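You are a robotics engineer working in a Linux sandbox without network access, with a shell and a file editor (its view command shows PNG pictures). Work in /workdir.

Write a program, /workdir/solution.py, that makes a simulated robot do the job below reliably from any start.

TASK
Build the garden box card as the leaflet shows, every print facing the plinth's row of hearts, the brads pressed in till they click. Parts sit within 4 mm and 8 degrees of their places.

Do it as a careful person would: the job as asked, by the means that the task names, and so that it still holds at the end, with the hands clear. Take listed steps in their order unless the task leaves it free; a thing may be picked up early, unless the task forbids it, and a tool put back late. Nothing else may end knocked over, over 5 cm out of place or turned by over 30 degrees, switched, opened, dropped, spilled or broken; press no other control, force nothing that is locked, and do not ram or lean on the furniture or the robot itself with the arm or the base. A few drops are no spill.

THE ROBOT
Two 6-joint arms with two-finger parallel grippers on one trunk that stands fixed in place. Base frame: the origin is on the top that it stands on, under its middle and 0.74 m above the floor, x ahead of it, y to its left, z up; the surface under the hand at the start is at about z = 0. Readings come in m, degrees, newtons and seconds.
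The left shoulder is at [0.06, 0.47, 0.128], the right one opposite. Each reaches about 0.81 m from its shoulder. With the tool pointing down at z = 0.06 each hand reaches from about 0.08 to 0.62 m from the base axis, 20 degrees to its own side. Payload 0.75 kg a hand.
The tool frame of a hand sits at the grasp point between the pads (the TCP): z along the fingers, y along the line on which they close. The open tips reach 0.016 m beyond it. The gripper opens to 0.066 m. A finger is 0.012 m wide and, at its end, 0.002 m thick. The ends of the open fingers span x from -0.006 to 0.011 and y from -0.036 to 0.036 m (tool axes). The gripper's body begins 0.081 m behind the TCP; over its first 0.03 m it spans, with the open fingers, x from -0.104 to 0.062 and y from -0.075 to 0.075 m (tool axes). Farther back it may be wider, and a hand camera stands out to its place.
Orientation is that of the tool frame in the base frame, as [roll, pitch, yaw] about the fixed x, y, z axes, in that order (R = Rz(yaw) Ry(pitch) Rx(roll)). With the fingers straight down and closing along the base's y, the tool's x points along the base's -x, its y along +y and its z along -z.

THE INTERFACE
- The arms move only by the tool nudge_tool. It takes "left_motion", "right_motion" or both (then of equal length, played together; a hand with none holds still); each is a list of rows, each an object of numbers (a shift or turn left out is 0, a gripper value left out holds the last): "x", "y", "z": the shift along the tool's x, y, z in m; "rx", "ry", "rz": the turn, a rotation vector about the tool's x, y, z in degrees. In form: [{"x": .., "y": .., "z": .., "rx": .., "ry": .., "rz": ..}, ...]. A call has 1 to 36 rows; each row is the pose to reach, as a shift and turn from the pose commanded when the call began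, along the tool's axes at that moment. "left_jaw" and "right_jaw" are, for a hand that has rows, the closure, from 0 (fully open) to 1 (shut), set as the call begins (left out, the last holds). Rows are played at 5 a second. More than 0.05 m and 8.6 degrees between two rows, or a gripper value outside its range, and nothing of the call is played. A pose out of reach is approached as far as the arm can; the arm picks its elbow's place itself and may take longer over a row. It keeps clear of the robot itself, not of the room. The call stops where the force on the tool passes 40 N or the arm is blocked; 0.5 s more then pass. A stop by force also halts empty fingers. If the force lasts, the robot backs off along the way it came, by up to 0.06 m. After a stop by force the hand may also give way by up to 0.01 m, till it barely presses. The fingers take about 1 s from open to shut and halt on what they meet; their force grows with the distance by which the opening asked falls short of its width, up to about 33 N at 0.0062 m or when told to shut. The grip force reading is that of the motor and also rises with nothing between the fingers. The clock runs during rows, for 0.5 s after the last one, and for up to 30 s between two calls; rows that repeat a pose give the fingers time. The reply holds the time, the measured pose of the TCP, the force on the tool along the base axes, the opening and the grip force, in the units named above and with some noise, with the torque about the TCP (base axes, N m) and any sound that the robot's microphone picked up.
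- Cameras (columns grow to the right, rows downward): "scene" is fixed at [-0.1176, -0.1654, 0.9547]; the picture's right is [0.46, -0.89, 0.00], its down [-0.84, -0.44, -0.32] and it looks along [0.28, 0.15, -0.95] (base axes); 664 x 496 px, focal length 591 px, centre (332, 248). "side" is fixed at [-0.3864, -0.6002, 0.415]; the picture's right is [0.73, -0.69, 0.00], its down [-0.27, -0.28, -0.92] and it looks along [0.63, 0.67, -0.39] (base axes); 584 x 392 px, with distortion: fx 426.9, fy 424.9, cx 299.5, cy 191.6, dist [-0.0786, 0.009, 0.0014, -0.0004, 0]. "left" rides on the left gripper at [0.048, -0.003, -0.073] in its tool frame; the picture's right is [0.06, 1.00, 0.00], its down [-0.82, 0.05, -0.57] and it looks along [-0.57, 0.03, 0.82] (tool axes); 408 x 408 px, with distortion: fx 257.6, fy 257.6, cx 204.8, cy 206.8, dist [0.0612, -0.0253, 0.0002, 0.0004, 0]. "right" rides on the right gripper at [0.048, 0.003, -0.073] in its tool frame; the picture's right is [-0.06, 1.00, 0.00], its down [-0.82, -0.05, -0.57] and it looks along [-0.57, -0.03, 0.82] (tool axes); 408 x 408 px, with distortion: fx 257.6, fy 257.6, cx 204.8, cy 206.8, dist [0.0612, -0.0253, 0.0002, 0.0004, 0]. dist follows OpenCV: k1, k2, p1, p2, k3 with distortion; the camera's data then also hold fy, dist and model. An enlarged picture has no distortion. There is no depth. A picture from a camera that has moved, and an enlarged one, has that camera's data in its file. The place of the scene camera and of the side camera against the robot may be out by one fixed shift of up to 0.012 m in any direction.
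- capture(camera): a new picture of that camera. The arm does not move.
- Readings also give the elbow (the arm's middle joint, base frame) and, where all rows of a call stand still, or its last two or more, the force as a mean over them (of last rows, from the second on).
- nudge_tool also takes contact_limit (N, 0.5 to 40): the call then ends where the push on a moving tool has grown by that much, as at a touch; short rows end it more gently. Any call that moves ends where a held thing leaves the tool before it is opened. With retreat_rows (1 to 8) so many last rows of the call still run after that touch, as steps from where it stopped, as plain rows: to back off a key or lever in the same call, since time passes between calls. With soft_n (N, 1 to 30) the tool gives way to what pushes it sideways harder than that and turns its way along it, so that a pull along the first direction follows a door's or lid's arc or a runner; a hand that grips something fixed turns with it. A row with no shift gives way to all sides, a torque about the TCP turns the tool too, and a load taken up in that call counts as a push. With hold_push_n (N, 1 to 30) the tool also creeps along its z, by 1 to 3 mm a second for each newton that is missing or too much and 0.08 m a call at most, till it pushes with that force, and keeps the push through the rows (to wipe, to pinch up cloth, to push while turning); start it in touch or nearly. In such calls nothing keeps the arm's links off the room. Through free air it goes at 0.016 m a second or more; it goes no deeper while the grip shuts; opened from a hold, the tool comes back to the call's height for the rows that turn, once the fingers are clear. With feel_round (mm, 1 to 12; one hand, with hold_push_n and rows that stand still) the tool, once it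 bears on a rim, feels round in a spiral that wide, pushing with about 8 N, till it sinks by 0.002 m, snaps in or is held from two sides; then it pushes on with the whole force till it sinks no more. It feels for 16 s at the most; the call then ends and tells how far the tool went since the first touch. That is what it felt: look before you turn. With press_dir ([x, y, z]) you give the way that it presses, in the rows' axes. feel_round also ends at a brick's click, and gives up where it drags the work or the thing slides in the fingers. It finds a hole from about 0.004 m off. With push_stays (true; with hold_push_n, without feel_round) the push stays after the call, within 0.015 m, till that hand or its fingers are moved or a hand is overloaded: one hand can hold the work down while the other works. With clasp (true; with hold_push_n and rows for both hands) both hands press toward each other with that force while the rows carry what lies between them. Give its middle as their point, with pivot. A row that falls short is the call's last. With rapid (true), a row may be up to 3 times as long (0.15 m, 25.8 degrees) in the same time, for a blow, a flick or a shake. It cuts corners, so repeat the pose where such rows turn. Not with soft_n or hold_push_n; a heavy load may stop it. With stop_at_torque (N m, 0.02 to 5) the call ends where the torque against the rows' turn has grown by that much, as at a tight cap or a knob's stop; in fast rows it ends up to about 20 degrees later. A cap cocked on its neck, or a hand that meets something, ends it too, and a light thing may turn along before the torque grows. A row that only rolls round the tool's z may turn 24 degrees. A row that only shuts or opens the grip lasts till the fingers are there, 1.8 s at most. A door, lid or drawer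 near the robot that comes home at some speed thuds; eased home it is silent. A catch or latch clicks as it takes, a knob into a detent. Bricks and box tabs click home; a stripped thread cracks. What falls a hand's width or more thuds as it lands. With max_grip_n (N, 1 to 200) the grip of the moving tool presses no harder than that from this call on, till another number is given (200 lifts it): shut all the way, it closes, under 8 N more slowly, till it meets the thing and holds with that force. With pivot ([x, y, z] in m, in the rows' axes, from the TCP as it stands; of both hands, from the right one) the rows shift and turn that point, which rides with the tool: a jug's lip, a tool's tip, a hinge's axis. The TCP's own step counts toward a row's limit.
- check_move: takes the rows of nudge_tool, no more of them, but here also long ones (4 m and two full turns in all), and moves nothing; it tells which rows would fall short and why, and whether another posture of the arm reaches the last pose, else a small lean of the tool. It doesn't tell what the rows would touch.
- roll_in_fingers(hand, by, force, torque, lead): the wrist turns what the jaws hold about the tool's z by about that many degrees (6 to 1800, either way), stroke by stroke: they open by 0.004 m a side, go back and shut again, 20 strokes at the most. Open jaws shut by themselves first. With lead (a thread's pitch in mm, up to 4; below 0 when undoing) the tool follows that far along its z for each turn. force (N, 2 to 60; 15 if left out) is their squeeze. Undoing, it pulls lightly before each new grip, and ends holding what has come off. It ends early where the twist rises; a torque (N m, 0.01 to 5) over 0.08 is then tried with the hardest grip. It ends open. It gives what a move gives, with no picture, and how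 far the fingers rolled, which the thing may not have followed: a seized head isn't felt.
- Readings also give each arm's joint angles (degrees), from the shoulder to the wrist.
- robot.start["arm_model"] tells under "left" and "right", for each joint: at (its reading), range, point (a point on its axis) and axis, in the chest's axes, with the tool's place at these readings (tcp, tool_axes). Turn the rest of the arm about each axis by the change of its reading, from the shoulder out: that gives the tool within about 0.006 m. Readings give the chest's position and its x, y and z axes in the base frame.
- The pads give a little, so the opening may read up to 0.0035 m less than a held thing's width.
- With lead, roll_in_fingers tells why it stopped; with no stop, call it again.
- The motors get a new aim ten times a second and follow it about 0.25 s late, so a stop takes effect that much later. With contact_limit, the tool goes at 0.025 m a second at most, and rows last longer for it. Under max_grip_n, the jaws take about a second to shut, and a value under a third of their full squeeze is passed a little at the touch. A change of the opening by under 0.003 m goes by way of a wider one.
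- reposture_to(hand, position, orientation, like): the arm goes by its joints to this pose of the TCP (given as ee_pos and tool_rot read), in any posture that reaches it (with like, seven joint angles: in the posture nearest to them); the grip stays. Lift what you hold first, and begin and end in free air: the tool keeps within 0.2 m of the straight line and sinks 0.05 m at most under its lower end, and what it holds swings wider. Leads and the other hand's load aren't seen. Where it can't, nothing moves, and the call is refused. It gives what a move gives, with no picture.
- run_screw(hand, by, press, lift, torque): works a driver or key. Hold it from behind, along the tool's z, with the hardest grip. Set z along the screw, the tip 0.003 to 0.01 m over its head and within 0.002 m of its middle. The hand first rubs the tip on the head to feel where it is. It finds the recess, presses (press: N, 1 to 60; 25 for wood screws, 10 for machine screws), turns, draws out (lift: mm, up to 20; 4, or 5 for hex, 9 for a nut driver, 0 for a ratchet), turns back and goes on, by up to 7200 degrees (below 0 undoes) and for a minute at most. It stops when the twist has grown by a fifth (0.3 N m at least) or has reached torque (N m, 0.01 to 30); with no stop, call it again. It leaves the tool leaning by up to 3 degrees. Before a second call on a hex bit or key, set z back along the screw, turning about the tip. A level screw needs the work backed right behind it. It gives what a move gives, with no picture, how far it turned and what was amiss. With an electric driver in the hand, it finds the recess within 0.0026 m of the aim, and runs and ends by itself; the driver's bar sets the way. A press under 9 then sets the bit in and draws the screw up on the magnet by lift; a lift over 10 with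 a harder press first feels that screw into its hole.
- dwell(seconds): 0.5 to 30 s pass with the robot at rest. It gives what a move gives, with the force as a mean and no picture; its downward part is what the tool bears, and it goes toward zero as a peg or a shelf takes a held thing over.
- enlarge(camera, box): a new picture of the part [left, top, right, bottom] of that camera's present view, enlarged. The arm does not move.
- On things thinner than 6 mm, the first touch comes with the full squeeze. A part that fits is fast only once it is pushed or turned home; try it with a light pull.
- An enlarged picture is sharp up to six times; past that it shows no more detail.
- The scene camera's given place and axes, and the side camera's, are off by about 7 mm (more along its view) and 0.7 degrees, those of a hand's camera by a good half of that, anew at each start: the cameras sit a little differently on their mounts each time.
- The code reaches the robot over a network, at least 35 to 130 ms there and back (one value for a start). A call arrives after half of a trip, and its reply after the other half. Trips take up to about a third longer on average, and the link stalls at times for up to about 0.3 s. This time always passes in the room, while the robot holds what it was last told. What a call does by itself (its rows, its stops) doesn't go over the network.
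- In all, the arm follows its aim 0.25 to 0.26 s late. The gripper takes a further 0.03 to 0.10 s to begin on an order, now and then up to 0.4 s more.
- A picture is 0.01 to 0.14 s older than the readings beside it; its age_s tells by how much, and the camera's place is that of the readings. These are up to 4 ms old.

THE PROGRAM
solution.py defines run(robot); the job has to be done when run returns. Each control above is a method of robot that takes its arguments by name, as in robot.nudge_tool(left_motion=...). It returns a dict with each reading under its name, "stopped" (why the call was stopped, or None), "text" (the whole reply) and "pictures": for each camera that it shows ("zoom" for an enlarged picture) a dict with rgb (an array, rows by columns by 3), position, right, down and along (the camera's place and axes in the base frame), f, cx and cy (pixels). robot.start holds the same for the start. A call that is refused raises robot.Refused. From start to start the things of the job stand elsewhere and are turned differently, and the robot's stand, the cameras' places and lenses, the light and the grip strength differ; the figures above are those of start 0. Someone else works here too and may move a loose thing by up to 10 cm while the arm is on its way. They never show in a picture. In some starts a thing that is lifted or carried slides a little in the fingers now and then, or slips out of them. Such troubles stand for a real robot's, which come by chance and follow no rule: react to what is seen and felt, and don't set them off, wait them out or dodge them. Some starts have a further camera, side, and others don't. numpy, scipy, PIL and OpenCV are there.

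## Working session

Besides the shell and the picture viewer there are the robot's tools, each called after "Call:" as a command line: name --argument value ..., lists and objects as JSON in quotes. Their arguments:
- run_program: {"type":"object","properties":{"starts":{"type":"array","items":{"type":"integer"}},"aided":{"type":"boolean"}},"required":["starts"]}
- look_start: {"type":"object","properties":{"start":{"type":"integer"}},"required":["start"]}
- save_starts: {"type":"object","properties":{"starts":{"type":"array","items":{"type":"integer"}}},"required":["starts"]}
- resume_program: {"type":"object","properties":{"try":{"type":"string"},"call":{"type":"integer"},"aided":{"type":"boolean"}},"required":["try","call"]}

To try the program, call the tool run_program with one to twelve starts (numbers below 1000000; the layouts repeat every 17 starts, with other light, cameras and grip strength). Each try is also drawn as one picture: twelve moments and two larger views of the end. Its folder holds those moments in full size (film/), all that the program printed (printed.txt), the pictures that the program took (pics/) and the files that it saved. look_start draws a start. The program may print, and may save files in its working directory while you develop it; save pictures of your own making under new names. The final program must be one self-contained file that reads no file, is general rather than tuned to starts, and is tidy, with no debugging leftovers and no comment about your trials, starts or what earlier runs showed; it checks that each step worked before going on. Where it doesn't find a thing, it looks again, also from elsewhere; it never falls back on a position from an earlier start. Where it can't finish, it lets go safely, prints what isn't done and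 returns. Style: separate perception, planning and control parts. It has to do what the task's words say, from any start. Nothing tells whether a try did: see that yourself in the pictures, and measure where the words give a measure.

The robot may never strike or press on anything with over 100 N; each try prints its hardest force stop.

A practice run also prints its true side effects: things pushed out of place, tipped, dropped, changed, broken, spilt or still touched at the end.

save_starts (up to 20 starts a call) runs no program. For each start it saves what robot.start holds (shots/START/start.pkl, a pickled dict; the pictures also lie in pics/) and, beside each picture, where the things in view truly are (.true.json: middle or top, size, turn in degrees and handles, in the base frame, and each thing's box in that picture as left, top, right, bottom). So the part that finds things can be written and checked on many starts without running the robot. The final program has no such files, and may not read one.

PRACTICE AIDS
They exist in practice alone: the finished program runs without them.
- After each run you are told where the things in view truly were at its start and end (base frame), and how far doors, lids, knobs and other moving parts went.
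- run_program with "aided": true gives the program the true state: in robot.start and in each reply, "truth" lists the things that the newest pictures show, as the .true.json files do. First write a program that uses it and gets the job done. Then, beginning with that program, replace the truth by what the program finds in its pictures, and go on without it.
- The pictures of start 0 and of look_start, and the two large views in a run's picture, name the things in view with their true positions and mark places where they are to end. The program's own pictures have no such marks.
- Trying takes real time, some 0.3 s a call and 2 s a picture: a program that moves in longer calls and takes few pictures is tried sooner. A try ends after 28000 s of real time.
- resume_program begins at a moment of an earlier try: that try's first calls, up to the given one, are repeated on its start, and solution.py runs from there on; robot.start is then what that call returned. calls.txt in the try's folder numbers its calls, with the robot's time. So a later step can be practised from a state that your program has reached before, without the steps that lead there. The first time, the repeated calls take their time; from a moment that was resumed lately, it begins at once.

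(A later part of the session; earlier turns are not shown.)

Call:
run_program --starts '[2,9]' --aided true

```text
start 2: the program crashed; ended at 71 s after 32 calls; force stops 0; side effects: none; picture: runs/009_start2/film.png
truly, at the start (base frame, m): slotted plinth middle [0.202, 0.071, 0.009], turned -27.0 degrees; sky panel middle [0.169, 0.311, 0.065], turned -86.0 degrees; tree cut-out middle [0.254, -0.205, 0.057], turned -90.0 degrees; cloud cut-out middle [0.254, -0.275, 0.058], turned -90.0 degrees; sun cut-out middle [0.254, -0.135, 0.062], turned -90.0 degrees; hill strip middle [0.129, 0.308, 0.038], turned -86.0 degrees; pink flower cut-out middle [0.2, -0.231, 0.041], turned -90.0 degrees; orange flower cut-out middle [0.2, -0.283, 0.044], turned -90.0 degrees; butterfly cut-out middle [0.2, -0.179, 0.047], turned -90.0 degrees; red flower cut-out middle [0.2, -0.127, 0.039], turned -90.0 degrees; meadow strip middle [0.087, 0.305, 0.028], turned -86.0 degrees; hello banner middle [0.045, 0.302, 0.022], turned -86.0 degrees; dotted side wall middle [0.212, 0.314, 0.071], turned -86.0 degrees; dotted side wall middle [0.254, 0.317, 0.071], turned -86.0 degrees; roof strip middle [0.114, -0.205, 0.03], turned -90.0 degrees; pink brad middle [0.082, -0.068, 0.009], turned 167.0 degrees
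truly, at the end (base frame, m): slotted plinth middle [0.189, 0.04, 0.009], turned -72.0 degrees; sky panel middle [0.169, 0.311, 0.065], turned -86.0 degrees; tree cut-out middle [0.254, -0.205, 0.057], turned -90.0 degrees; cloud cut-out middle [0.254, -0.275, 0.058], turned -90.0 degrees; sun cut-out middle [0.254, -0.135, 0.062], turned -90.0 degrees; hill strip middle [0.129, 0.308, 0.038], turned -86.0 degrees; pink flower cut-out middle [0.2, -0.231, 0.041], turned -90.0 degrees; orange flower cut-out middle [0.2, -0.283, 0.044], turned -90.0 degrees; butterfly cut-out middle [0.2, -0.179, 0.047], turned -90.0 degrees; red flower cut-out middle [0.2, -0.127, 0.039], turned -90.0 degrees; meadow strip middle [0.087, 0.305, 0.028], turned -86.0 degrees; hello banner middle [0.045, 0.302, 0.022], turned -86.0 degrees; dotted side wall middle [0.212, 0.314, 0.071], turned -86.0 degrees; dotted side wall middle [0.254, 0.317, 0.071], turned -86.0 degrees; roof strip middle [0.114, -0.205, 0.03], turned -90.0 degrees; pink brad middle [0.082, -0.068, 0.009], turned 167.0 degrees
cal right 350 0.07 0.5 [-0.21 -0.25 -0.12 -0.53  0.66 -1.74] [ 1.1  0.9 -0.2] [-0.01 -0.01 -0.05]
cal right 468 0.08 6.6 [-0.4   0.48 -1.31 -0.47  1.59 -2.  ] [ 1.4 -0.  -1.7] [-0.18  0.42  0.24]
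cal right 360 0.06 10.7 [-0.17  0.59 -0.82 -0.48  0.94 -1.76] [-0.5  3.4 -3.3] [-0.15  0.36  0.22]
cal left 345 0.05 3.9 [ 2.24  0.61 -0.87 -5.36 -1.58  1.39] [-0.6 -0.8 -0.2] [-0.11  0.02 -0.01]
cal left 397 0.05 5.0 [ 2.56  0.19 -0.02 -5.57 -1.99  1.8 ] [-2.3  2.1  0.5] [ 0.07  0.   -0.01]
cal left 398 0.05 12.6 [ 2.59  0.52 -0.15 -5.59 -1.99  1.85] [-1.5  2.9 -1. ] [-0.03 -0.12 -0.11]
  settle left 3 [0.44 0.37 0.59] [[-0.12, -1.25, -0.93, -0.12, -0.0, -0.3], [0.26, -0.19, -0.24, 0.16, 0.47, 0.35]]
down [[-0.5 -0.1 -3.1]] [-1.2, 1.1, 3.1]
gap 0.0407 [[-0.5 -0.1 -3.3]]
moved 0.0407 [-0.9, 5.4, -0.3] [[ 1.8  1.5 -0. ]]
STOP ow: [0.0069, -0.536, 0.4219]
left joints allow a turn about the tool's z of: [170.0, -170.0]
chest position: [-0.0002, 0.0001, 0.128]
chest axes: [[1.0, 0.0, 0.0], [0.0, 1.0, 0.0], [0.0, 0.0, 1.0]]
stopped in row 8 (left hand): the held thing left the tool; the commanded pose is now the measured one
  plinth 320 0.08 [2.4 4.1 0.1] [ 0.1 -0.1 17.2]
Traceback (most recent call last):
  File "solution.py", line 174, in run
    try: main(robot)
         ~~~~^^^^^^^
  File "solution.py", line 204, in main
    O=refit(a,O,'plinth moved',True);a.line(park['left'])
                                     ~~~~~~^^^^^^^^^^^^^^
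  File "solution.py", line 97, in line
    s.send(cmd+[cmd[-1]]*hold,jaw)
    ~~~~~~^^^^^^^^^^^^^^^^^^^^^^^^
  File "solution.py", line 84, in send
    s.take(s.robot.nudge_tool(**{s.h+'_motion':rows},**kw));s.C=G;s.qc=q
           ~~~~~~~~~~~~~~~~~~^^^^^^^^^^^^^^^^^^^^^^^^^^^^^
Refused: row 1 steps farther than a row can; nothing moved

start 9: the program crashed; ended at 0 s after 0 calls; force stops 0; side effects: none; picture: runs/009_start9/film.png
truly, at the start (base frame, m): slotted plinth middle [0.222, 0.046, 0.009], turned -171.0 degrees; sky panel middle [0.15, 0.261, 0.065], turned -89.0 degrees; tree cut-out middle [0.254, -0.255, 0.057], turned -90.0 degrees; cloud cut-out middle [0.254, -0.325, 0.058], turned -90.0 degrees; sun cut-out middle [0.254, -0.185, 0.062], turned -90.0 degrees; hill strip middle [0.11, 0.26, 0.038], turned -89.0 degrees; pink flower cut-out middle [0.2, -0.281, 0.041], turned -90.0 degrees; orange flower cut-out middle [0.2, -0.333, 0.044], turned -90.0 degrees; butterfly cut-out middle [0.2, -0.229, 0.047], turned -90.0 degrees; red flower cut-out middle [0.2, -0.177, 0.039], turned -90.0 degrees; meadow strip middle [0.068, 0.259, 0.028], turned -89.0 degrees; hello banner middle [0.026, 0.258, 0.022], turned -89.0 degrees; dotted side wall middle [0.194, 0.262, 0.071], turned -89.0 degrees; dotted side wall middle [0.236, 0.263, 0.071], turned -89.0 degrees; roof strip middle [0.114, -0.255, 0.03], turned -90.0 degrees; pink brad middle [0.308, -0.121, 0.009], turned 56.0 degrees
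truly, at the end (base frame, m): slotted plinth middle [0.222, 0.046, 0.009], turned -171.0 degrees; sky panel middle [0.15, 0.261, 0.065], turned -89.0 degrees; tree cut-out middle [0.254, -0.255, 0.057], turned -90.0 degrees; cloud cut-out middle [0.254, -0.325, 0.058], turned -90.0 degrees; sun cut-out middle [0.254, -0.185, 0.062], turned -90.0 degrees; hill strip middle [0.11, 0.26, 0.038], turned -89.0 degrees; pink flower cut-out middle [0.2, -0.281, 0.041], turned -90.0 degrees; orange flower cut-out middle [0.2, -0.333, 0.044], turned -90.0 degrees; butterfly cut-out middle [0.2, -0.229, 0.047], turned -90.0 degrees; red flower cut-out middle [0.2, -0.177, 0.039], turned -90.0 degrees; meadow strip middle [0.068, 0.259, 0.028], turned -89.0 degrees; hello banner middle [0.026, 0.258, 0.022], turned -89.0 degrees; dotted side wall middle [0.194, 0.262, 0.071], turned -89.0 degrees; dotted side wall middle [0.236, 0.263, 0.071], turned -89.0 degrees; roof strip middle [0.114, -0.255, 0.03], turned -90.0 degrees; pink brad middle [0.308, -0.121, 0.009], turned 56.0 degrees
Traceback (most recent call last):
  File "solution.py", line 174, in run
    try: main(robot)
         ~~~~^^^^^^^
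  File "solution.py", line 186, in main
    for h in('left','right'): H[h]=Hand(robot,h);H[h].sync()
                                   ~~~~^^^^^^^^^
  File "solution.py", line 65, in __init__
    s.robot=robot;s.h=h;s.k=Kin(robot.start,h);s.dq=np.zeros(6);s.take(robot.start)
                                                                ~~~~~~^^^^^^^^^^^^^
  File "solution.py", line 69, in take
    G,q=s.k.read(r);s.q=s.k.ik(G,q);s.r=r
                        ~~~~~~^^^^^
  File "solution.py", line 28, in ik
    if abs(c)>.995: raise Unreachable('stretch')
                    ^^^^^^^^^^^^^^^^^^^^^^^^^^^^
<run_path>.Unreachable: stretch
```

```bash
cd /workdir; ls runs | tail -2
```

```text
009_start2
009_start9
```

```bash
cd /workdir && ls && cat kin.py && cat lib0.py && cat arm1.py
```

```text
arm1.py
body.py
fit0.py
kin.py
lib0.py
mk1.sh
pics
plot.py
runs
sheet.py
shots
solution.py
start0
t1.py
t2.py
t3.py
t4.py
t5.py
t6.py
t7.py
u.py
v
import numpy as np, cv2
from scipy.spatial.transform import Rotation as Ro
def rigid(R=np.eye(3),p=(0,0,0)):
    T=np.eye(4);T[:3,:3]=R;T[:3,3]=p;return T
def rot(v): return cv2.Rodrigues(np.asarray(v,float))[0]
def logr(R): return Ro.from_matrix(R).as_rotvec()
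def angle_about(axis,a,b):
    return np.arctan2(axis@np.cross(a,b),a@b-(a@axis)*(b@axis))
class Unreachable(Exception): pass
class Kin:
    def __init__(s,start,h):
        m=start['arm_model'][h];s.h=h;s.idx=[0,1,3,4,5,6]
        s.at=np.radians(m['at'])[s.idx];s.pt=np.array(m['point'])[s.idx]+[0,0,0.128]
        s.ax=np.array(m['axis'])[s.idx];s.ax/=np.linalg.norm(s.ax,axis=1)[:,None]
        s.T0=rigid(Ro.from_matrix(np.array(m['tool_axes']).T).as_matrix(),np.array(m['tcp'])+[0,0,0.128])
        s.lim=np.radians(m['range'])[s.idx]
    def fk(s,q,jac=False):
        T=np.eye(4);A=[];P=[]
        for a,p,d in zip(s.ax,s.pt,q-s.at):
            A.append(T[:3,:3]@a);P.append(T[:3,:3]@p+T[:3,3]);R=rot(a*d);T=T@rigid(R,p-R@p)
        T=T@s.T0
        if not jac: return T
        A=np.array(A);P=np.array(P)
        return T,np.r_[np.cross(A,T[:3,3]-P).T,A.T],P
    def ik(s,G,near):
        ax=s.ax;S,E,W=s.pt[1],s.pt[2],s.pt[4];M=G@np.linalg.inv(s.T0);w=M[:3,:3]@W+M[:3,3]-S
        u,v=E-S,W-E;c=(w@w-u@u-v@v)/2/np.linalg.norm(u)/np.linalg.norm(v)
        if abs(c)>.995: raise Unreachable('stretch')
        d=np.zeros(6);d[2]=np.arccos(c)-angle_about(ax[2],u,v)
        reach=u+rot(ax[2]*d[2])@v;d[0]=angle_about(ax[0],W-S,w);R=rot(ax[0]*d[0]);d[1]=angle_about(ax[1],reach,R.T@w)
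        R=(R@rot(ax[1]*(d[1]+d[2]))).T@M[:3,:3];z=R@ax[5];best=None
        for sg in(1,-1):
            d[4]=sg*np.arccos(np.clip(ax[3]@z,-1,1))-angle_about(ax[4],ax[3],ax[5])
            d[3]=angle_about(ax[3],rot(ax[4]*d[4])@ax[5],z)
            d[5]=angle_about(ax[5],ax[4],(rot(ax[3]*d[3])@rot(ax[4]*d[4])).T@R@ax[4])
            q=(s.at+d+np.pi)%(2*np.pi)-np.pi
            if best is None or abs(q[3]-near[3])<abs(best[3]-near[3]): best=q
        q=best
        for i in range(2):
            T,J,_=s.fk(q,True);q=q+np.linalg.solve(J.T@J+1e-6*np.eye(6),J.T@np.r_[G[:3,3]-T[:3,3],logr(G[:3,:3]@T[:3,:3].T)])
        return q
    def read(s,r):
        G=rigid(Ro.from_euler('xyz',r[s.h+'_tool_rot'],degrees=True).as_matrix(),r[s.h+'_ee_pos'])
        return G,np.radians(r[s.h+'_joint angles'])[s.idx]
import numpy as np, cv2, pickle
from scipy.spatial.transform import Rotation as Ro
def pose(r,h): return np.array(r[h+'_ee_pos']), Ro.from_euler('xyz',r[h+'_tool_rot'],degrees=True)
VERB=0
DOWN=Ro.from_euler('xyz',[180,0,180],degrees=True)
def ori(yaw=0,pitch=0,roll=0): return Ro.from_euler('z',yaw,degrees=True)*DOWN*Ro.from_euler('yx',[pitch,roll],degrees=True)
class Arm:
    def __init__(s,robot,h):
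        s.robot=robot;s.h=h;s.r=robot.start;s.p,s.R=pose(s.r,h)
    def go(s,p,R=None,step=0.04,hold=0,**kw):
        R=s.R if R is None else R
        d=s.R.inv().apply(np.array(p)-s.p); w=(s.R.inv()*R).as_rotvec(degrees=True)
        n=int(max(1,np.ceil(np.linalg.norm(d)/step),np.ceil(np.linalg.norm(w)/8)))
        rows=[dict(zip(['x','y','z','rx','ry','rz'],(np.r_[d,w]*(k+1)/n).tolist())) for k in range(n)]
        rows+=[rows[-1]]*hold
        if 'jaw' in kw: kw[s.h+'_jaw']=kw.pop('jaw')
        s.r=s.robot.nudge_tool(**{s.h+'_motion':rows},**kw)
        s.p=np.array(p,float);s.R=R
        q,Q=pose(s.r,s.h)
        if VERB: print(s.h,'t',s.r['time_s'],'cmd',np.round(p,4),'err',np.round((q-s.p)*1e3,1),np.round((Q*R.inv()).as_rotvec(degrees=True),1),'F',s.r[s.h+'_force'],'gap',s.r[s.h+'_finger_gap'],s.r['stopped'])
        return s.r
def proj(c,P):
    d=np.array(P)-c['position']; z=d@c['along']
    return np.array([c['cx']+c['f']*(d@c['right'])/z,c['cy']+c['f']*(d@c['down'])/z])
def zoom(robot,cam,c,P,half):
    H,W=c['rgb'].shape[:2]
    u,v=proj(c,P); hw=half*W/H
    u=np.clip(u,hw,W-hw);v=np.clip(v,half,H-half)
    return robot.enlarge(camera=cam,box=[float(u-hw),float(v-half),float(u+hw),float(v+half)])['pictures']['zoom']
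CAMP=np.array([0.048,0,-0.073]); CAMA=np.array([-0.57,0,0.82])/np.hypot(.57,.82); CAMD=np.array([-0.82,0,-0.57])/np.hypot(.57,.82)
def look(eye,target,flip=False):
    # tool pose with the camera at eye, looking at target; the picture is upside down unless flip
    a=np.array(target,float)-eye; a/=np.linalg.norm(a)
    d=np.array([0,0,1.])-a*a[2]; d/=np.linalg.norm(d)
    if flip: d=-d
    M=np.c_[np.cross(d,a),d,a]@np.c_[np.cross(CAMD,CAMA),CAMD,CAMA].T
    return np.array(eye)-M@CAMP, Ro.from_matrix(M)
from scipy.optimize import least_squares
import pickle, cv2
inv=np.linalg.inv
def tf(p=(0,0,0),yaw=0): return rigid(rot(np.radians([0,0,yaw])),p)
def KT(c):
    K=np.array([[c['f'],0,c['cx']],[0,c.get('fy',c['f']),c['cy']],[0,0,1.]])
    return K,rigid(Ro.from_matrix(np.c_[c['right'],c['down'],c['along']]).as_matrix(),c['position'])
LOG=[]
class Hand:
    def __init__(s,robot,h):
        s.robot=robot;s.h=h;s.k=Kin(robot.start,h);s.dq=np.zeros(6);s.take(robot.start)
        s.X0=inv(s.k.read(robot.start)[0])@KT(robot.start['pictures'][h])[1];s.X=s.X0.copy()
        s.lag=np.radians([[-.2,-1.35,-1.1,-.15,-.2,-.15],[.2,0,.15,.15,.2,.15]]);s.C=None
    def take(s,r):
        G,q=s.k.read(r);s.q=s.k.ik(G,q);s.r=r
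    def pose(s,q=None): return s.k.fk((s.q if q is None else q)+s.dq)
    def solve(s,G,q=None):
        q=s.k.ik(G,(s.q if q is None else q)+s.dq)-s.dq
        if (q<s.k.lim[:,0]+.07).any() or (q>s.k.lim[:,1]-.07).any(): raise Unreachable(str(np.degrees(q).round()))
        return q
    def sync(s,G=None):
        q=s.q if G is None else s.solve(G);s.qc=q+s.lag.mean(0);s.C=s.k.fk(s.qc)
        s.take(s.robot.reposture_to(hand=s.h,position=s.C[:3,3].tolist(),orientation=Ro.from_matrix(s.C[:3,:3]).as_euler('xyz',degrees=True).tolist(),like=np.insert(np.degrees(q),2,0).tolist()))
    def send(s,qs,jaw=None,**kw):
        for i in range(0,len(qs),36):
            rows=[]
            for q in qs[i:i+36]:
                G=s.k.fk(q);D=inv(s.C)@G;rows.append(dict(zip(['x','y','z','rx','ry','rz'],np.r_[D[:3,3],np.degrees(logr(D[:3,:3]))].tolist())))
            if jaw is not None: kw[s.h+'_jaw']=jaw
            s.take(s.robot.nudge_tool(**{s.h+'_motion':rows},**kw));s.C=G;s.qc=q
            if s.r['stopped']: print('STOP',s.r['text'][-300:]);s.C=s.k.fk(s.q);break
            for l in s.r['text'].split('\n'):
                if 'sound' in l or 'heard' in l: print('   ',l)
    def line(s,Gs,step=.04,hold=1,learn=True,jaw=None):
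        qs=[s.q];A=s.pose()
        for B in (Gs if isinstance(Gs,list) else [Gs]):
            qb=s.solve(B,qs[-1]);w=logr(A[:3,:3].T@B[:3,:3]);d=B[:3,3]-A[:3,3]
            n=int(max(1,np.ceil(np.linalg.norm(d)/min(step,.03)),np.ceil(np.degrees(np.linalg.norm(w))/5.5)))
            for k in range(n): qs.append(s.solve(rigid(A[:3,:3]@rot(w*(k+1)/n),A[:3,3]+d*(k+1)/n),qs[-1]))
            A=B
        qs=np.array(qs);v=np.diff(qs,axis=0);sg=np.clip(v/np.radians(.03),-1,1)
        cmd=list(qs[1:]+s.lag.mean(0)+sg*(s.lag[1]-s.lag[0])/2);q0=s.q
        s.send(cmd+[cmd[-1]]*hold,jaw)
        if learn:
            for j in range(6):
                if abs(sg[-1,j])==1: d=int(sg[-1,j]>0);s.lag[d,j]+=.5*(cmd[-1][j]-s.q[j]-s.lag[d,j])
    def err(s,G,pts): return (s.pose()-G)[:3]@np.c_[pts,np.ones(len(pts))].T
    def settle(s,G,pts=((0,0,0),),tol=(.5e-3,.5e-3,.6e-3),tries=12):
        for i in range(tries):
            e=s.err(G,pts)
            if (abs(e).max(1)<tol).all(): break
            s.line(G,hold=0)
        print('  settle',s.h,i,np.round(s.err(G,pts).mean(1)*1e3,2),np.round(np.degrees(s.lag),2).tolist())
    def grip(s,gap,rows=4):
        s.send([s.q+s.lag.mean(0)]*rows,jaw=1-gap/.066)
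    def pic(s,box,tag='',**kw):
        c=s.robot.enlarge(camera=s.h,box=box)['pictures']['zoom'];T=KT(c)[1];q=s.k.ik(T@inv(s.X0),s.q)
        c.update(tag=tag,hand=s.h,q=q,T=s.pose(q)@s.X,tool=s.pose(q),gap=s.r[s.h+'_finger_gap'],**kw);LOG.append(c);return c
    def calibrate(s,O):
        out=[];p=O[:3,3];sg=1 if s.h=='left' else -1
        for yaw,pitch,z in((0,0,.13),(-70,-25,.13),(-140,0,.13)):
            R=ori(yaw*sg,pitch).as_matrix();G=rigid(R,p*[1,1,0]+R[:,2]*-z+[0,0,.018]-R[:,0]*.01)
            s.line([rigid(ori(-60*sg,-15).as_matrix(),G[:3,3]+[0,.02*sg,.02]),G],jaw=1.)
            c=s.pic([74,0,334,260],'cal');T,n,e=locate(c,c['T'],O);out.append((c['q'],T))
            def f(x):
                r=[]
                for q,T in out:
                    E=inv(T)@s.k.fk(q+x[:6])@s.X0@rigid(rot(x[9:]),x[6:9]);r+=list(E[:3,3]/.0003)+list(logr(E[:3,:3])/.0015)
                return np.r_[r,x[:6]/.04,x[6:9]/.003,x[9:]/.005]
            o=least_squares(f,np.zeros(12));x=o.x;s.dq=x[:6];s.X=s.X0@rigid(rot(x[9:]),x[6:9])
            print('cal',s.h,n,round(e,2),round(o.cost,1),np.degrees(x[:6]).round(2),(x[6:9]*1e3).round(1),np.degrees(x[9:]).round(2))
```

```bash
cd /workdir && cat body.py && cat fit0.py && cat mk1.sh && cat u.py && cat sheet.py
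```

```text
# name: top of the grip above the shoulder line, grip x, tilt
GR={'sky panel':(106,-30,15),'tree cut-out':(89,0,20),'cloud cut-out':(91,0,20),'sun cut-out':(99,0,20),'hill strip':(46,-42,30),'pink flower cut-out':(58,0,20),'orange flower cut-out':(64,0,20),'butterfly cut-out':(66,0,20),'red flower cut-out':(55,0,20),'meadow strip':(31,-44,20),'hello banner':(21,-25,15),'dotted side wall':(116,0,0)}
SEQ=[('sky panel',0,55,0),('tree cut-out',-44,33,0),('cloud cut-out',0,33,0),('sun cut-out',44,33,0),('hill strip',0,11,0),('pink flower cut-out',-51,-11,0),('orange flower cut-out',-17,-11,0),('butterfly cut-out',17,-11,0),('red flower cut-out',51,-11,0),('meadow strip',0,-33,0),('hello banner',0,-55,0),('dotted side wall',-74,0,90)]
def up(G,z): return tf([0,0,z])@G
def run(robot):
    try: main(robot)
    finally: pickle.dump(dict(log=LOG,start={k:v for k,v in robot.start.items() if k!='pictures'},cal={h:(a.dq,a.X,a.X0) for h,a in H.items()}),open('log.pkl','wb'))
H={}
def refit(a,O,tag,coarse=False):
    c=a.pic([74,0,334,260],tag)
    try:
        T,n,e=locate(c,c['T'],O,coarse);D=c['T']@inv(T)@O;print('  plinth',n,round(e,2),((D[:3,3]-O[:3,3])*1e3).round(1),np.degrees(logr(O[:3,:3].T@D[:3,:3])).round(1))
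        if e<.3 and n>60: O=tf(D[:3,3]*[1,1,0],np.degrees(np.arctan2(D[1,0],D[0,0])))
    except Exception as ex: print(ex)
    return O
def main(robot):
    truth=list(robot.start['truth']);t=[t for t in truth if t['name']=='slotted plinth'][0];O=tf(np.array(t['centre'])*[1,1,0],t['yaw'])
    for h in('left','right'): H[h]=Hand(robot,h);H[h].sync()
    SG={'left':1,'right':-1}
    park={h:rigid(ori(-70*SG[h],-15).as_matrix(),[.22,.25*SG[h],.27]) for h in H}
    for h in H: H[h].line([up(H[h].pose(),.02),park[h]])
    for h in ('right','left'):
        H[h].calibrate(O)
        if h=='right': H[h].line([rigid(ori(70,-15).as_matrix(),[.2,-.05,.2]),park[h]])
    a=H['left'];N=tf([.185,.035,0],-90);turn=(-90-t['yaw']+180)%360-180
    side=min((1,-1),key=lambda s:abs(np.degrees(a.k.ik(O@rigid(np.diag([s,-s,-1.]),[0,0,.05]),a.q)[5])+turn/2))
    g=rigid(np.diag([side,-side,-1.]),[0,-.011,.018+.016])
    a.line([rigid(ori(-70).as_matrix(),O[:3,3]+[0,0,.1]),up(O@g,.03)],jaw=1-.0425/.066);a.line(up(O@g,.004),step=.005);a.settle(up(O@g,.002))
    a.pic([74,0,334,260],'plinth above')
    a.line(up(O@g,-.004),step=.0015,learn=False);print('down',(a.err(O@g,[(0,0,0)]).T*1e3).round(1),a.r['left_force'])
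    a.send([a.qc]*6,jaw=1.);print('gap',a.r['left_finger_gap'],(a.err(O@g,[(0,0,0)]).T*1e3).round(1));a.pic([74,0,334,260],'plinth grip')
    g=inv(O)@a.pose()
    a.line([tf(O[:3,3]+(N[:3,3]-O[:3,3])*f,t['yaw']+turn*f)@g for f in(.34,.67,1)],step=.005,learn=False,hold=2);print('moved',a.r['left_finger_gap'],a.r['left_force'],(a.err(N@g,[(0,0,0)]).T*1e3).round(1))
    O=a.pose()@inv(g);O=tf(O[:3,3]*[1,1,0],np.degrees(np.arctan2(O[1,0],O[0,0])))
    a.grip(.043);a.line(up(a.pose(),.01),step=.004);a.line([rigid(ori(-70).as_matrix(),O[:3,3]+[0,0,.1]),rigid(ori(-80,-15).as_matrix(),O[:3,3]+[0,.03,.14])],jaw=1.)
    O=refit(a,O,'plinth moved',True);a.line(park['left'])
    for name,x,y,yaw in SEQ:
        t=[t for t in truth if t['name']==name][0];truth.remove(t)
        h='left' if t['centre'][1]>0 else 'right';a=H[h];o=H['right' if h=='left' else 'left'];sg=SG[h]
        P=tf([t['centre'][0],t['centre'][1],.018],t['yaw']);S=O@tf([x/1e3,y/1e3,.018],yaw)
        side=-sg;top,gx,tilt=GR[name]
        g0=g=rigid(np.diag([side,-side,-1.]),[gx/1e3,0,top/1e3-.013])@rigid(rot([0,-np.radians(tilt),0]))@tf([0,0,-.016])
        print('==',name,a.r['time_s'])
        G=P@g;a.line([rigid(G[:3,:3],[G[0,3],G[1,3],.25]),up(G,.035)],jaw=1-.014/.066);a.settle(up(G,.025),tol=(1e-3,)*3)
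        a.pic([74,0,334,260],'pre '+name,part=P)
        a.line(G,step=.005);a.settle(G,tol=(.7e-3,)*3,tries=5);a.grip(0,6);print('  gap',a.r[h+'_finger_gap'],a.r[h+'_gripper_force'],(a.err(G,[(0,0,0)]).T*1e3).round(1))
        g=g0.copy();g[[0,2],3]=(inv(P)@a.pose())[[0,2],3]
        a.pic([104,0,304,200],'grip '+name,part=P)
        a.line(up(a.pose(),.02),step=.004,learn=False);a.line(up(G,.13))
        W=tf([.2,.09*sg,.15],-60 if h=='left' else -120)
        a.line(W@g);a.pic([104,0,304,200],'held '+name,part=a.pose()@inv(g))
        W=tf([.2,.09*sg,.15],-20 if h=='left' else -160);a.line(W@g)
        p,R=look(np.array([.16,-.15*sg,.26]),W[:3,3]+[0,0,top/2e3]);o.line(rigid(R.as_matrix(),p),jaw=0.)
        c=o.pic([114,114,294,294],'show '+name,part=a.pose()@inv(g),holder=a.pose())
        o.line(park[o.h])
        G=up(S,.0135)@g
        a.line([up(G,.115 if 'wall' not in name else .03) if 'wall' not in name or x<0 else up(G,.03)@np.eye(4),up(G,.02)] if 'wall' not in name else [tf([.2,.12,.15],yaw-90)@g,tf([S[0,3]-.0,S[1,3]+(.0 if x<0 else .03),.14 if x<0 else .13],yaw-90)@g if x<0 else up(G,.04),up(G,.02)])
        a.line(up(G,.004),step=.005)
        pts=[(inv(g)@[d,0,-.012,1])[:3] for d in((-.04,.04) if h=='left' else(0,))]
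        for dx,dy in((0,0),(0,1.5),(0,-1.5),(1.5,0),(-1.5,0),(0,3),(0,-3),(1.5,1.5),(-1.5,-1.5),(1.5,-1.5),(-1.5,1.5)):
            G=S@tf([dx/1e3,dy/1e3,.0135])@g;a.settle(G,pts)
            if dx==dy==0:
                a.pic([104,0,304,200],'hover '+name,part=a.pose()@inv(g),slot=S)
                p,R=look(np.array([.09,-.17*sg+.03,.19]),S[:3,3]+[0,0,.01]);o.line(rigid(R.as_matrix(),p),jaw=0.)
                o.pic([124,124,284,284],'watch '+name,part=a.pose()@inv(g),holder=a.pose(),slot=S);o.line(park[o.h]);a.settle(G,pts)
            a.line(up(G,-.007),step=.0015,learn=False,hold=1);e=inv(S)@a.pose()@inv(g)
            print('  try',dx,dy,(e[:3,3]*1e3).round(1),np.degrees(logr(e[:3,:3])).round(1),a.r[h+'_force'])
            if e[2,3]<.009: break
            a.line(up(G,.002),step=.002,learn=False)
        G=S@tf([e[0,3],e[1,3],-.001])@g;a.line(G,step=.002,learn=False,hold=2);e=inv(S)@a.pose()@inv(g)
        print('  home',(e[:3,3]*1e3).round(1),np.degrees(logr(e[:3,:3])).round(1),a.r[h+'_force'])
        a.pic([104,0,304,200],'home '+name,part=a.pose()@inv(g))
        a.grip(.008,4);a.line(a.pose()@tf([0,0,-.02]),step=.005);G=a.pose();G[2,3]=.165;a.line(G)
        O=refit(a,O,'after '+name)
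        a.line([tf([0,.03*sg,.03])@G,park[h]])
from u import *
from kin import *
from scipy.ndimage import gaussian_filter1d
SLOTS=[(0,55,102.3,4.6),(0,11,90.3,4.6),(0,-33,78.3,4.6),(0,-55,66.3,4.6),(74,0,4.6,93.6),(-74,0,4.6,93.6)]+[(x,33,14.6,4.6) for x in(-44,0,44)]+[(x,-11,14.6,4.6) for x in(-51,-17,17,51)]
def marks():
    P=[];N=[]
    for x,y,w,h in SLOTS:
        for s in(-1,1):
            for t in np.linspace(-w/2+1.5,w/2-1.5,max(1,int(w/2.5))) if w>5 else [0]: P.append((x+t,y+s*h/2,18));N.append((0,s,0))
            for t in np.linspace(-h/2+1.5,h/2-1.5,max(1,int(h/2.5))) if h>5 else [0]: P.append((x+s*w/2,y+t,18));N.append((s,0,0))
    return np.array(P)*1e-3,np.array(N,float)
def prj(K,T,P):
    Q=(P-T[:3,3])@T[:3,:3];return Q[...,:2]/Q[...,2:]*K[0,0]+K[:2,2]
def locate(c,T,O,coarse=True):
    K,_=KT(c);g=c['rgb'].astype(np.float32).mean(2)
    top=cv2.GaussianBlur(cv2.morphologyEx(cv2.GaussianBlur(g,(0,0),1),cv2.MORPH_CLOSE,np.ones((25,25))),(0,0),2);rel=g/np.maximum(top,1)
    wood=cv2.erode(((top>55)&(cv2.GaussianBlur((c['rgb'][...,0].astype(np.float32)-c['rgb'][...,1]),(0,0),5)>3)).astype(np.uint8),np.ones((7,7)))
    P,N=marks();P=P@O[:3,:3].T+O[:3,3];N=N@O[:3,:3].T
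    T=T.copy()
    if coarse:
        dark=cv2.GaussianBlur((1-rel)*wood-.1*wood,(0,0),4);best=(-1e9,)
        C=P-N*.002
        for yaw in np.arange(-8,8.1,1.5):
            T2=T.copy();T2[:3,:3]=rot(np.array([0,0,np.radians(yaw)]))@T[:3,:3]
            for dz in(-.01,0,.01):
                D=np.array([(x,y,dz) for x in np.arange(-.04,.04,.002) for y in np.arange(-.04,.04,.002)])
                uv=prj(K,T2,C[None,::3]-D[:,None]).astype(np.float32)
                sc=cv2.remap(dark,uv[...,0],uv[...,1],1).sum(1);k=sc.argmax()
                if sc[k]>best[0]: T3=T2.copy();T3[:3,3]+=D[k];best=(sc[k],T3)
        T=best[1]
    for R in(14,10,6,4,3,3):
        uv=prj(K,T,P);t=prj(K,T,P+np.cross(N,[0,0,1])*1e-4)-uv;t/=np.linalg.norm(t,axis=1)[:,None];n=np.c_[t[:,1],-t[:,0]]
        n*=np.sign(((prj(K,T,P+N*1e-4)-uv)*n).sum(1))[:,None]
        s=np.arange(R,-R-.01,-.25);S=(uv[:,None]+s[None,:,None]*n[:,None]-.5).astype(np.float32)
        pr=sum(cv2.remap(rel,S[...,0]+np.float32(k)*t[:,:1].astype(np.float32),S[...,1]+np.float32(k)*t[:,1:].astype(np.float32),1) for k in(-1.5,0,1.5))/3
        ok=(cv2.remap(wood,S[...,0],S[...,1],0).min(1)>0)
        lv=.84;cr=(pr[:,:-1]>lv)&(pr[:,1:]<=lv);k=np.where(cr,abs(s[:-1]),1e9).argmin(1);ok&=cr.any(1);i=np.arange(len(k))
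        d=s[k]-.25*(pr[i,k]-lv)/np.maximum(pr[i,k]-pr[i,k+1],1e-6)
        J=[]
        for a in range(6):
            x=np.zeros(6);x[a]=1e-6;J.append(((prj(K,T@rigid(rot(x[3:]),x[:3]),P)-uv)*n).sum(1)/1e-6)
        J=np.c_[np.array(J).T,np.ones(len(P))][ok];d=d[ok];x=np.zeros(7)
        for it in range(10):
            e=d-J@x;w=1/(1+(e/max(.4,R/3*.8**it))**2);x=np.linalg.solve(J.T@(J*w[:,None])+np.diag([1e2]*3+[10]*3+[10]),J.T@(w*d))
        T=T@rigid(rot(x[3:6]),x[:3])
    return T,ok.sum(),np.median(abs(e))
(cat kin.py; sed -n '/^DOWN/,/^def ori/p' lib0.py; sed -n '/^CAMP/,$p' lib0.py; cat arm1.py; sed -n '/^SLOTS/,$p' fit0.py; cat body.py) > solution.py
import numpy as np, cv2, json, glob, pickle
from scipy.spatial.transform import Rotation as Ro
def load(path):
    path=path[:-4] if path.endswith('.png') else path
    c=json.load(open(path+'.json'))
    c={k:(np.array(v,float) if isinstance(v,list) else v) for k,v in c.items()}
    c['rgb']=cv2.imread(path+'.png')[:,:,::-1].copy()
    return c
def KT(c):
    K=np.array([[c['f'],0,c['cx']],[0,c.get('fy',c['f']),c['cy']],[0,0,1.]])
    T=np.eye(4);T[:3,:3]=Ro.from_matrix(np.c_[c['right'],c['down'],c['along']]).as_matrix();T[:3,3]=c['position']
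    return K,T
def tf(p=(0,0,0),yaw=0):
    T=np.eye(4);T[:3,:3]=Ro.from_euler('z',yaw,degrees=True).as_matrix();T[:3,3]=p;return T
def ortho(c,T,O,xr,yr,res,z=0,grid=0.01):
    # plane z of frame O resampled; T is camera pose
    K,_=KT(c)
    xs=np.arange(xr[0],xr[1],res);ys=np.arange(yr[1],yr[0],-res)
    X,Y=np.meshgrid(xs,ys);P=np.stack([X,Y,X*0+z,X*0+1],-1)@(np.linalg.inv(T)@O).T
    uv=cv2.projectPoints(P[...,:3].reshape(-1,3),np.zeros(3),np.zeros(3),K,c.get('dist',np.zeros(5)))[0].reshape(X.shape+(2,)).astype(np.float32)-0.5 if 'dist' in c else ((P[...,:2]/P[...,2:3])*[K[0,0],K[1,1]]+K[:2,2]-0.5).astype(np.float32)
    im=cv2.remap(c['rgb'][:,:,::-1].copy(),uv[...,0],uv[...,1],cv2.INTER_CUBIC)
    if grid:
        for x in np.arange(np.ceil(xr[0]/grid),xr[1]/grid):
            u=int(round((x*grid-xr[0])/res))
            for y in np.arange(np.ceil(yr[0]/grid),yr[1]/grid):
                v=int(round((yr[1]-y*grid)/res)); cv2.drawMarker(im,(u,v),(255,0,0),0,5)
            cv2.putText(im,'%d'%round(x*grid*1e3),(u-8,10),0,0.35,(0,0,255))
        for y in np.arange(np.ceil(yr[0]/grid),yr[1]/grid):
            cv2.putText(im,'%d'%round(y*grid*1e3),(0,int((yr[1]-y*grid)/res)+3),0,0.35,(0,0,255))
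    return im
import sys, cv2, numpy as np
def sheet(files,out,cols=3,scale=1.0,labels=None):
    ims=[cv2.imread(f) if isinstance(f,str) else f for f in files]
    ims=[cv2.resize(i,None,fx=scale,fy=scale,interpolation=cv2.INTER_CUBIC if scale>1 else cv2.INTER_AREA) for i in ims]
    h=max(i.shape[0] for i in ims); w=max(i.shape[1] for i in ims)
    rows=(len(ims)+cols-1)//cols
    S=np.zeros((rows*h,cols*w,3),np.uint8)
    for k,i in enumerate(ims):
        i=i.copy()
        lab=labels[k] if labels else (files[k].split('/')[-1][:-4] if isinstance(files[k],str) else str(k))
        cv2.putText(i,lab,(3,14),0,0.45,(0,0,0),3);cv2.putText(i,lab,(3,14),0,0.45,(0,255,255),1)
        S[k//cols*h:k//cols*h+i.shape[0],k%cols*w:k%cols*w+i.shape[1]]=i
    cv2.imwrite(out,S)
if __name__=='__main__':
    sheet(sys.argv[4:],sys.argv[1],int(sys.argv[2]),float(sys.argv[3]))
```

```bash
cd /workdir && ls runs runs/009_start2 runs/009_start2/pics runs/009_start2/film && cat runs/009_start2/printed.txt | cut -c1-400 && tail -25 runs/009_start2/calls.txt | cut -c1-300
```

```text
runs:
002_start2
003_start2
004_start2
005_start2
006_start11
006_start2
006_start5
007_start2
007_start5
008_start2
008_start6
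009_start2
009_start9

runs/009_start2:
calls.txt
film
film.png
log.pkl
pics
printed.txt
solution.py

runs/009_start2/film:
00_0s.png
01_5s.png
02_15s.png
03_25s.png
04_31s.png
05_41s.png
06_46s.png
07_52s.png
08_58s.png
09_64s.png
10_69s.png
11_71s.png

runs/009_start2/pics:
000_left.json
000_left.png
000_right.json
000_right.png
000_scene.json
000_scene.png
000_side.json
000_side.png
008_zoom.json
008_zoom.png
010_zoom.json
010_zoom.png
013_zoom.json
013_zoom.png
017_zoom.json
017_zoom.png
020_zoom.json
020_zoom.png
023_zoom.json
023_zoom.png
030_zoom.json
030_zoom.png
034_zoom.json
034_zoom.png
041_zoom.json
041_zoom.png
cal right 350 0.07 0.5 [-0.21 -0.25 -0.12 -0.53  0.66 -1.74] [ 1.1  0.9 -0.2] [-0.01 -0.01 -0.05]
cal right 468 0.08 6.6 [-0.4   0.48 -1.31 -0.47  1.59 -2.  ] [ 1.4 -0.  -1.7] [-0.18  0.42  0.24]
cal right 360 0.06 10.7 [-0.17  0.59 -0.82 -0.48  0.94 -1.76] [-0.5  3.4 -3.3] [-0.15  0.36  0.22]
cal left 345 0.05 3.9 [ 2.24  0.61 -0.87 -5.36 -1.58  1.39] [-0.6 -0.8 -0.2] [-0.11  0.02 -0.01]
cal left 397 0.05 5.0 [ 2.56  0.19 -0.02 -5.57 -1.99  1.8 ] [-2.3  2.1  0.5] [ 0.07  0.   -0.01]
cal left 398 0.05 12.6 [ 2.59  0.52 -0.15 -5.59 -1.99  1.85] [-1.5  2.9 -1. ] [-0.03 -0.12 -0.11]
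  settle left 3 [0.44 0.37 0.59] [[-0.12, -1.25, -0.93, -0.12, -0.0, -0.3], [0.26, -0.19, -0.24, 0.16, 0.47, 0.35]]
down [[-0.5 -0.1 -3.1]] [-1.2, 1.1, 3.1]
gap 0.0407 [[-0.5 -0.1 -3.3]]
moved 0.0407 [-0.9, 5.4, -0.3] [[ 1.8  1.5 -0. ]]
STOP ow: [0.0069, -0.536, 0.4219]
left joints allow a turn about the tool's z of: [170.0, -170.0]
chest position: [-0.0002, 0.0001, 0.128]
chest axes: [[1.0, 0.0, 0.0], [0.0, 1.0, 0.0], [0.0, 0.0, 1.0]]
stopped in row 8 (left hand): the held thing left the tool; the commanded pose is now the measured one
  plinth 320 0.08 [2.4 4.1 0.1] [ 0.1 -0.1 17.2]
Traceback (most recent call last):
  File "solution.py", line 174, in run
    try: main(robot)
         ~~~~^^^^^^^
  File "solution.py", line 204, in main
    O=refit(a,O,'plinth moved',True);a.line(park['left'])
                                     ~~~~~~^^^^^^^^^^^^^^
  File "solution.py", line 97, in line
    s.send(cmd+[cmd[-1]]*hold,jaw)
    ~~~~~~^^^^^^^^^^^^^^^^^^^^^^^^
  File "solution.py", line 84, in send
    s.take(s.robot.nudge_tool(**{s.h+'_motion':rows},**kw));s.C=G;s.qc=q
           ~~~~~~~~~~~~~~~~~~^^^^^^^^^^^^^^^^^^^^^^^^^^^^^
Refused: row 1 steps farther than a row can; nothing moved
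7 19.4 s nudge_tool
8 19.6 s enlarge
9 25.0 s nudge_tool
10 25.1 s enlarge
11 31.4 s nudge_tool
12 36.1 s nudge_tool
13 36.2 s enlarge
14 40.7 s nudge_tool
15 40.8 s enlarge
16 45.9 s nudge_tool
17 46.0 s enlarge
18 52.0 s nudge_tool
19 53.9 s nudge_tool
20 54.7 s nudge_tool
21 55.5 s nudge_tool
22 56.3 s nudge_tool
23 56.5 s enlarge
24 58.3 s nudge_tool
25 60.3 s nudge_tool
26 60.4 s enlarge
27 63.9 s nudge_tool
28 65.9 s nudge_tool
29 67.3 s nudge_tool
30 69.5 s nudge_tool
31 69.6 s enlarge
```

View /workdir/start0/pics/000_scene.png

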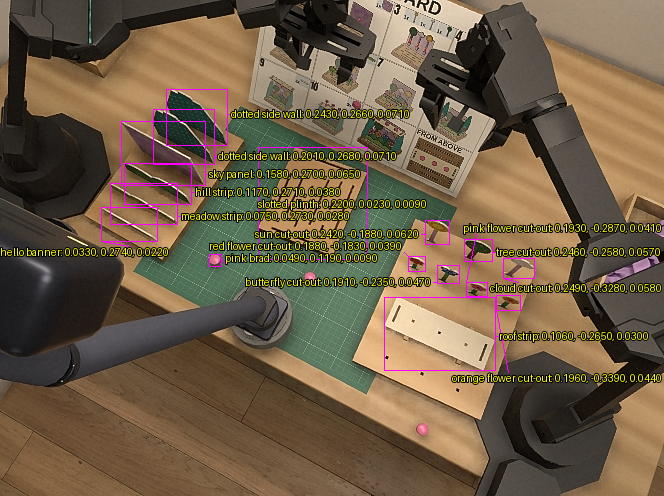

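```bash
cd /workdir && python3 sheet.py v/a.png 3 1.2 runs/009_start2/pics/030_zoom.png runs/009_start2/pics/034_zoom.png runs/009_start2/pics/041_zoom.png && python3 sheet.py v/b.png 2 1 runs/009_start2/film/07_52s.png runs/009_start2/film/08_58s.png runs/009_start2/film/09_64s.png runs/009_start2/film/10_69s.png; python3 -c "
import cv2; print(cv2.imread('v/b.png').shape)"
```

```text
(800, 1280, 3)
```

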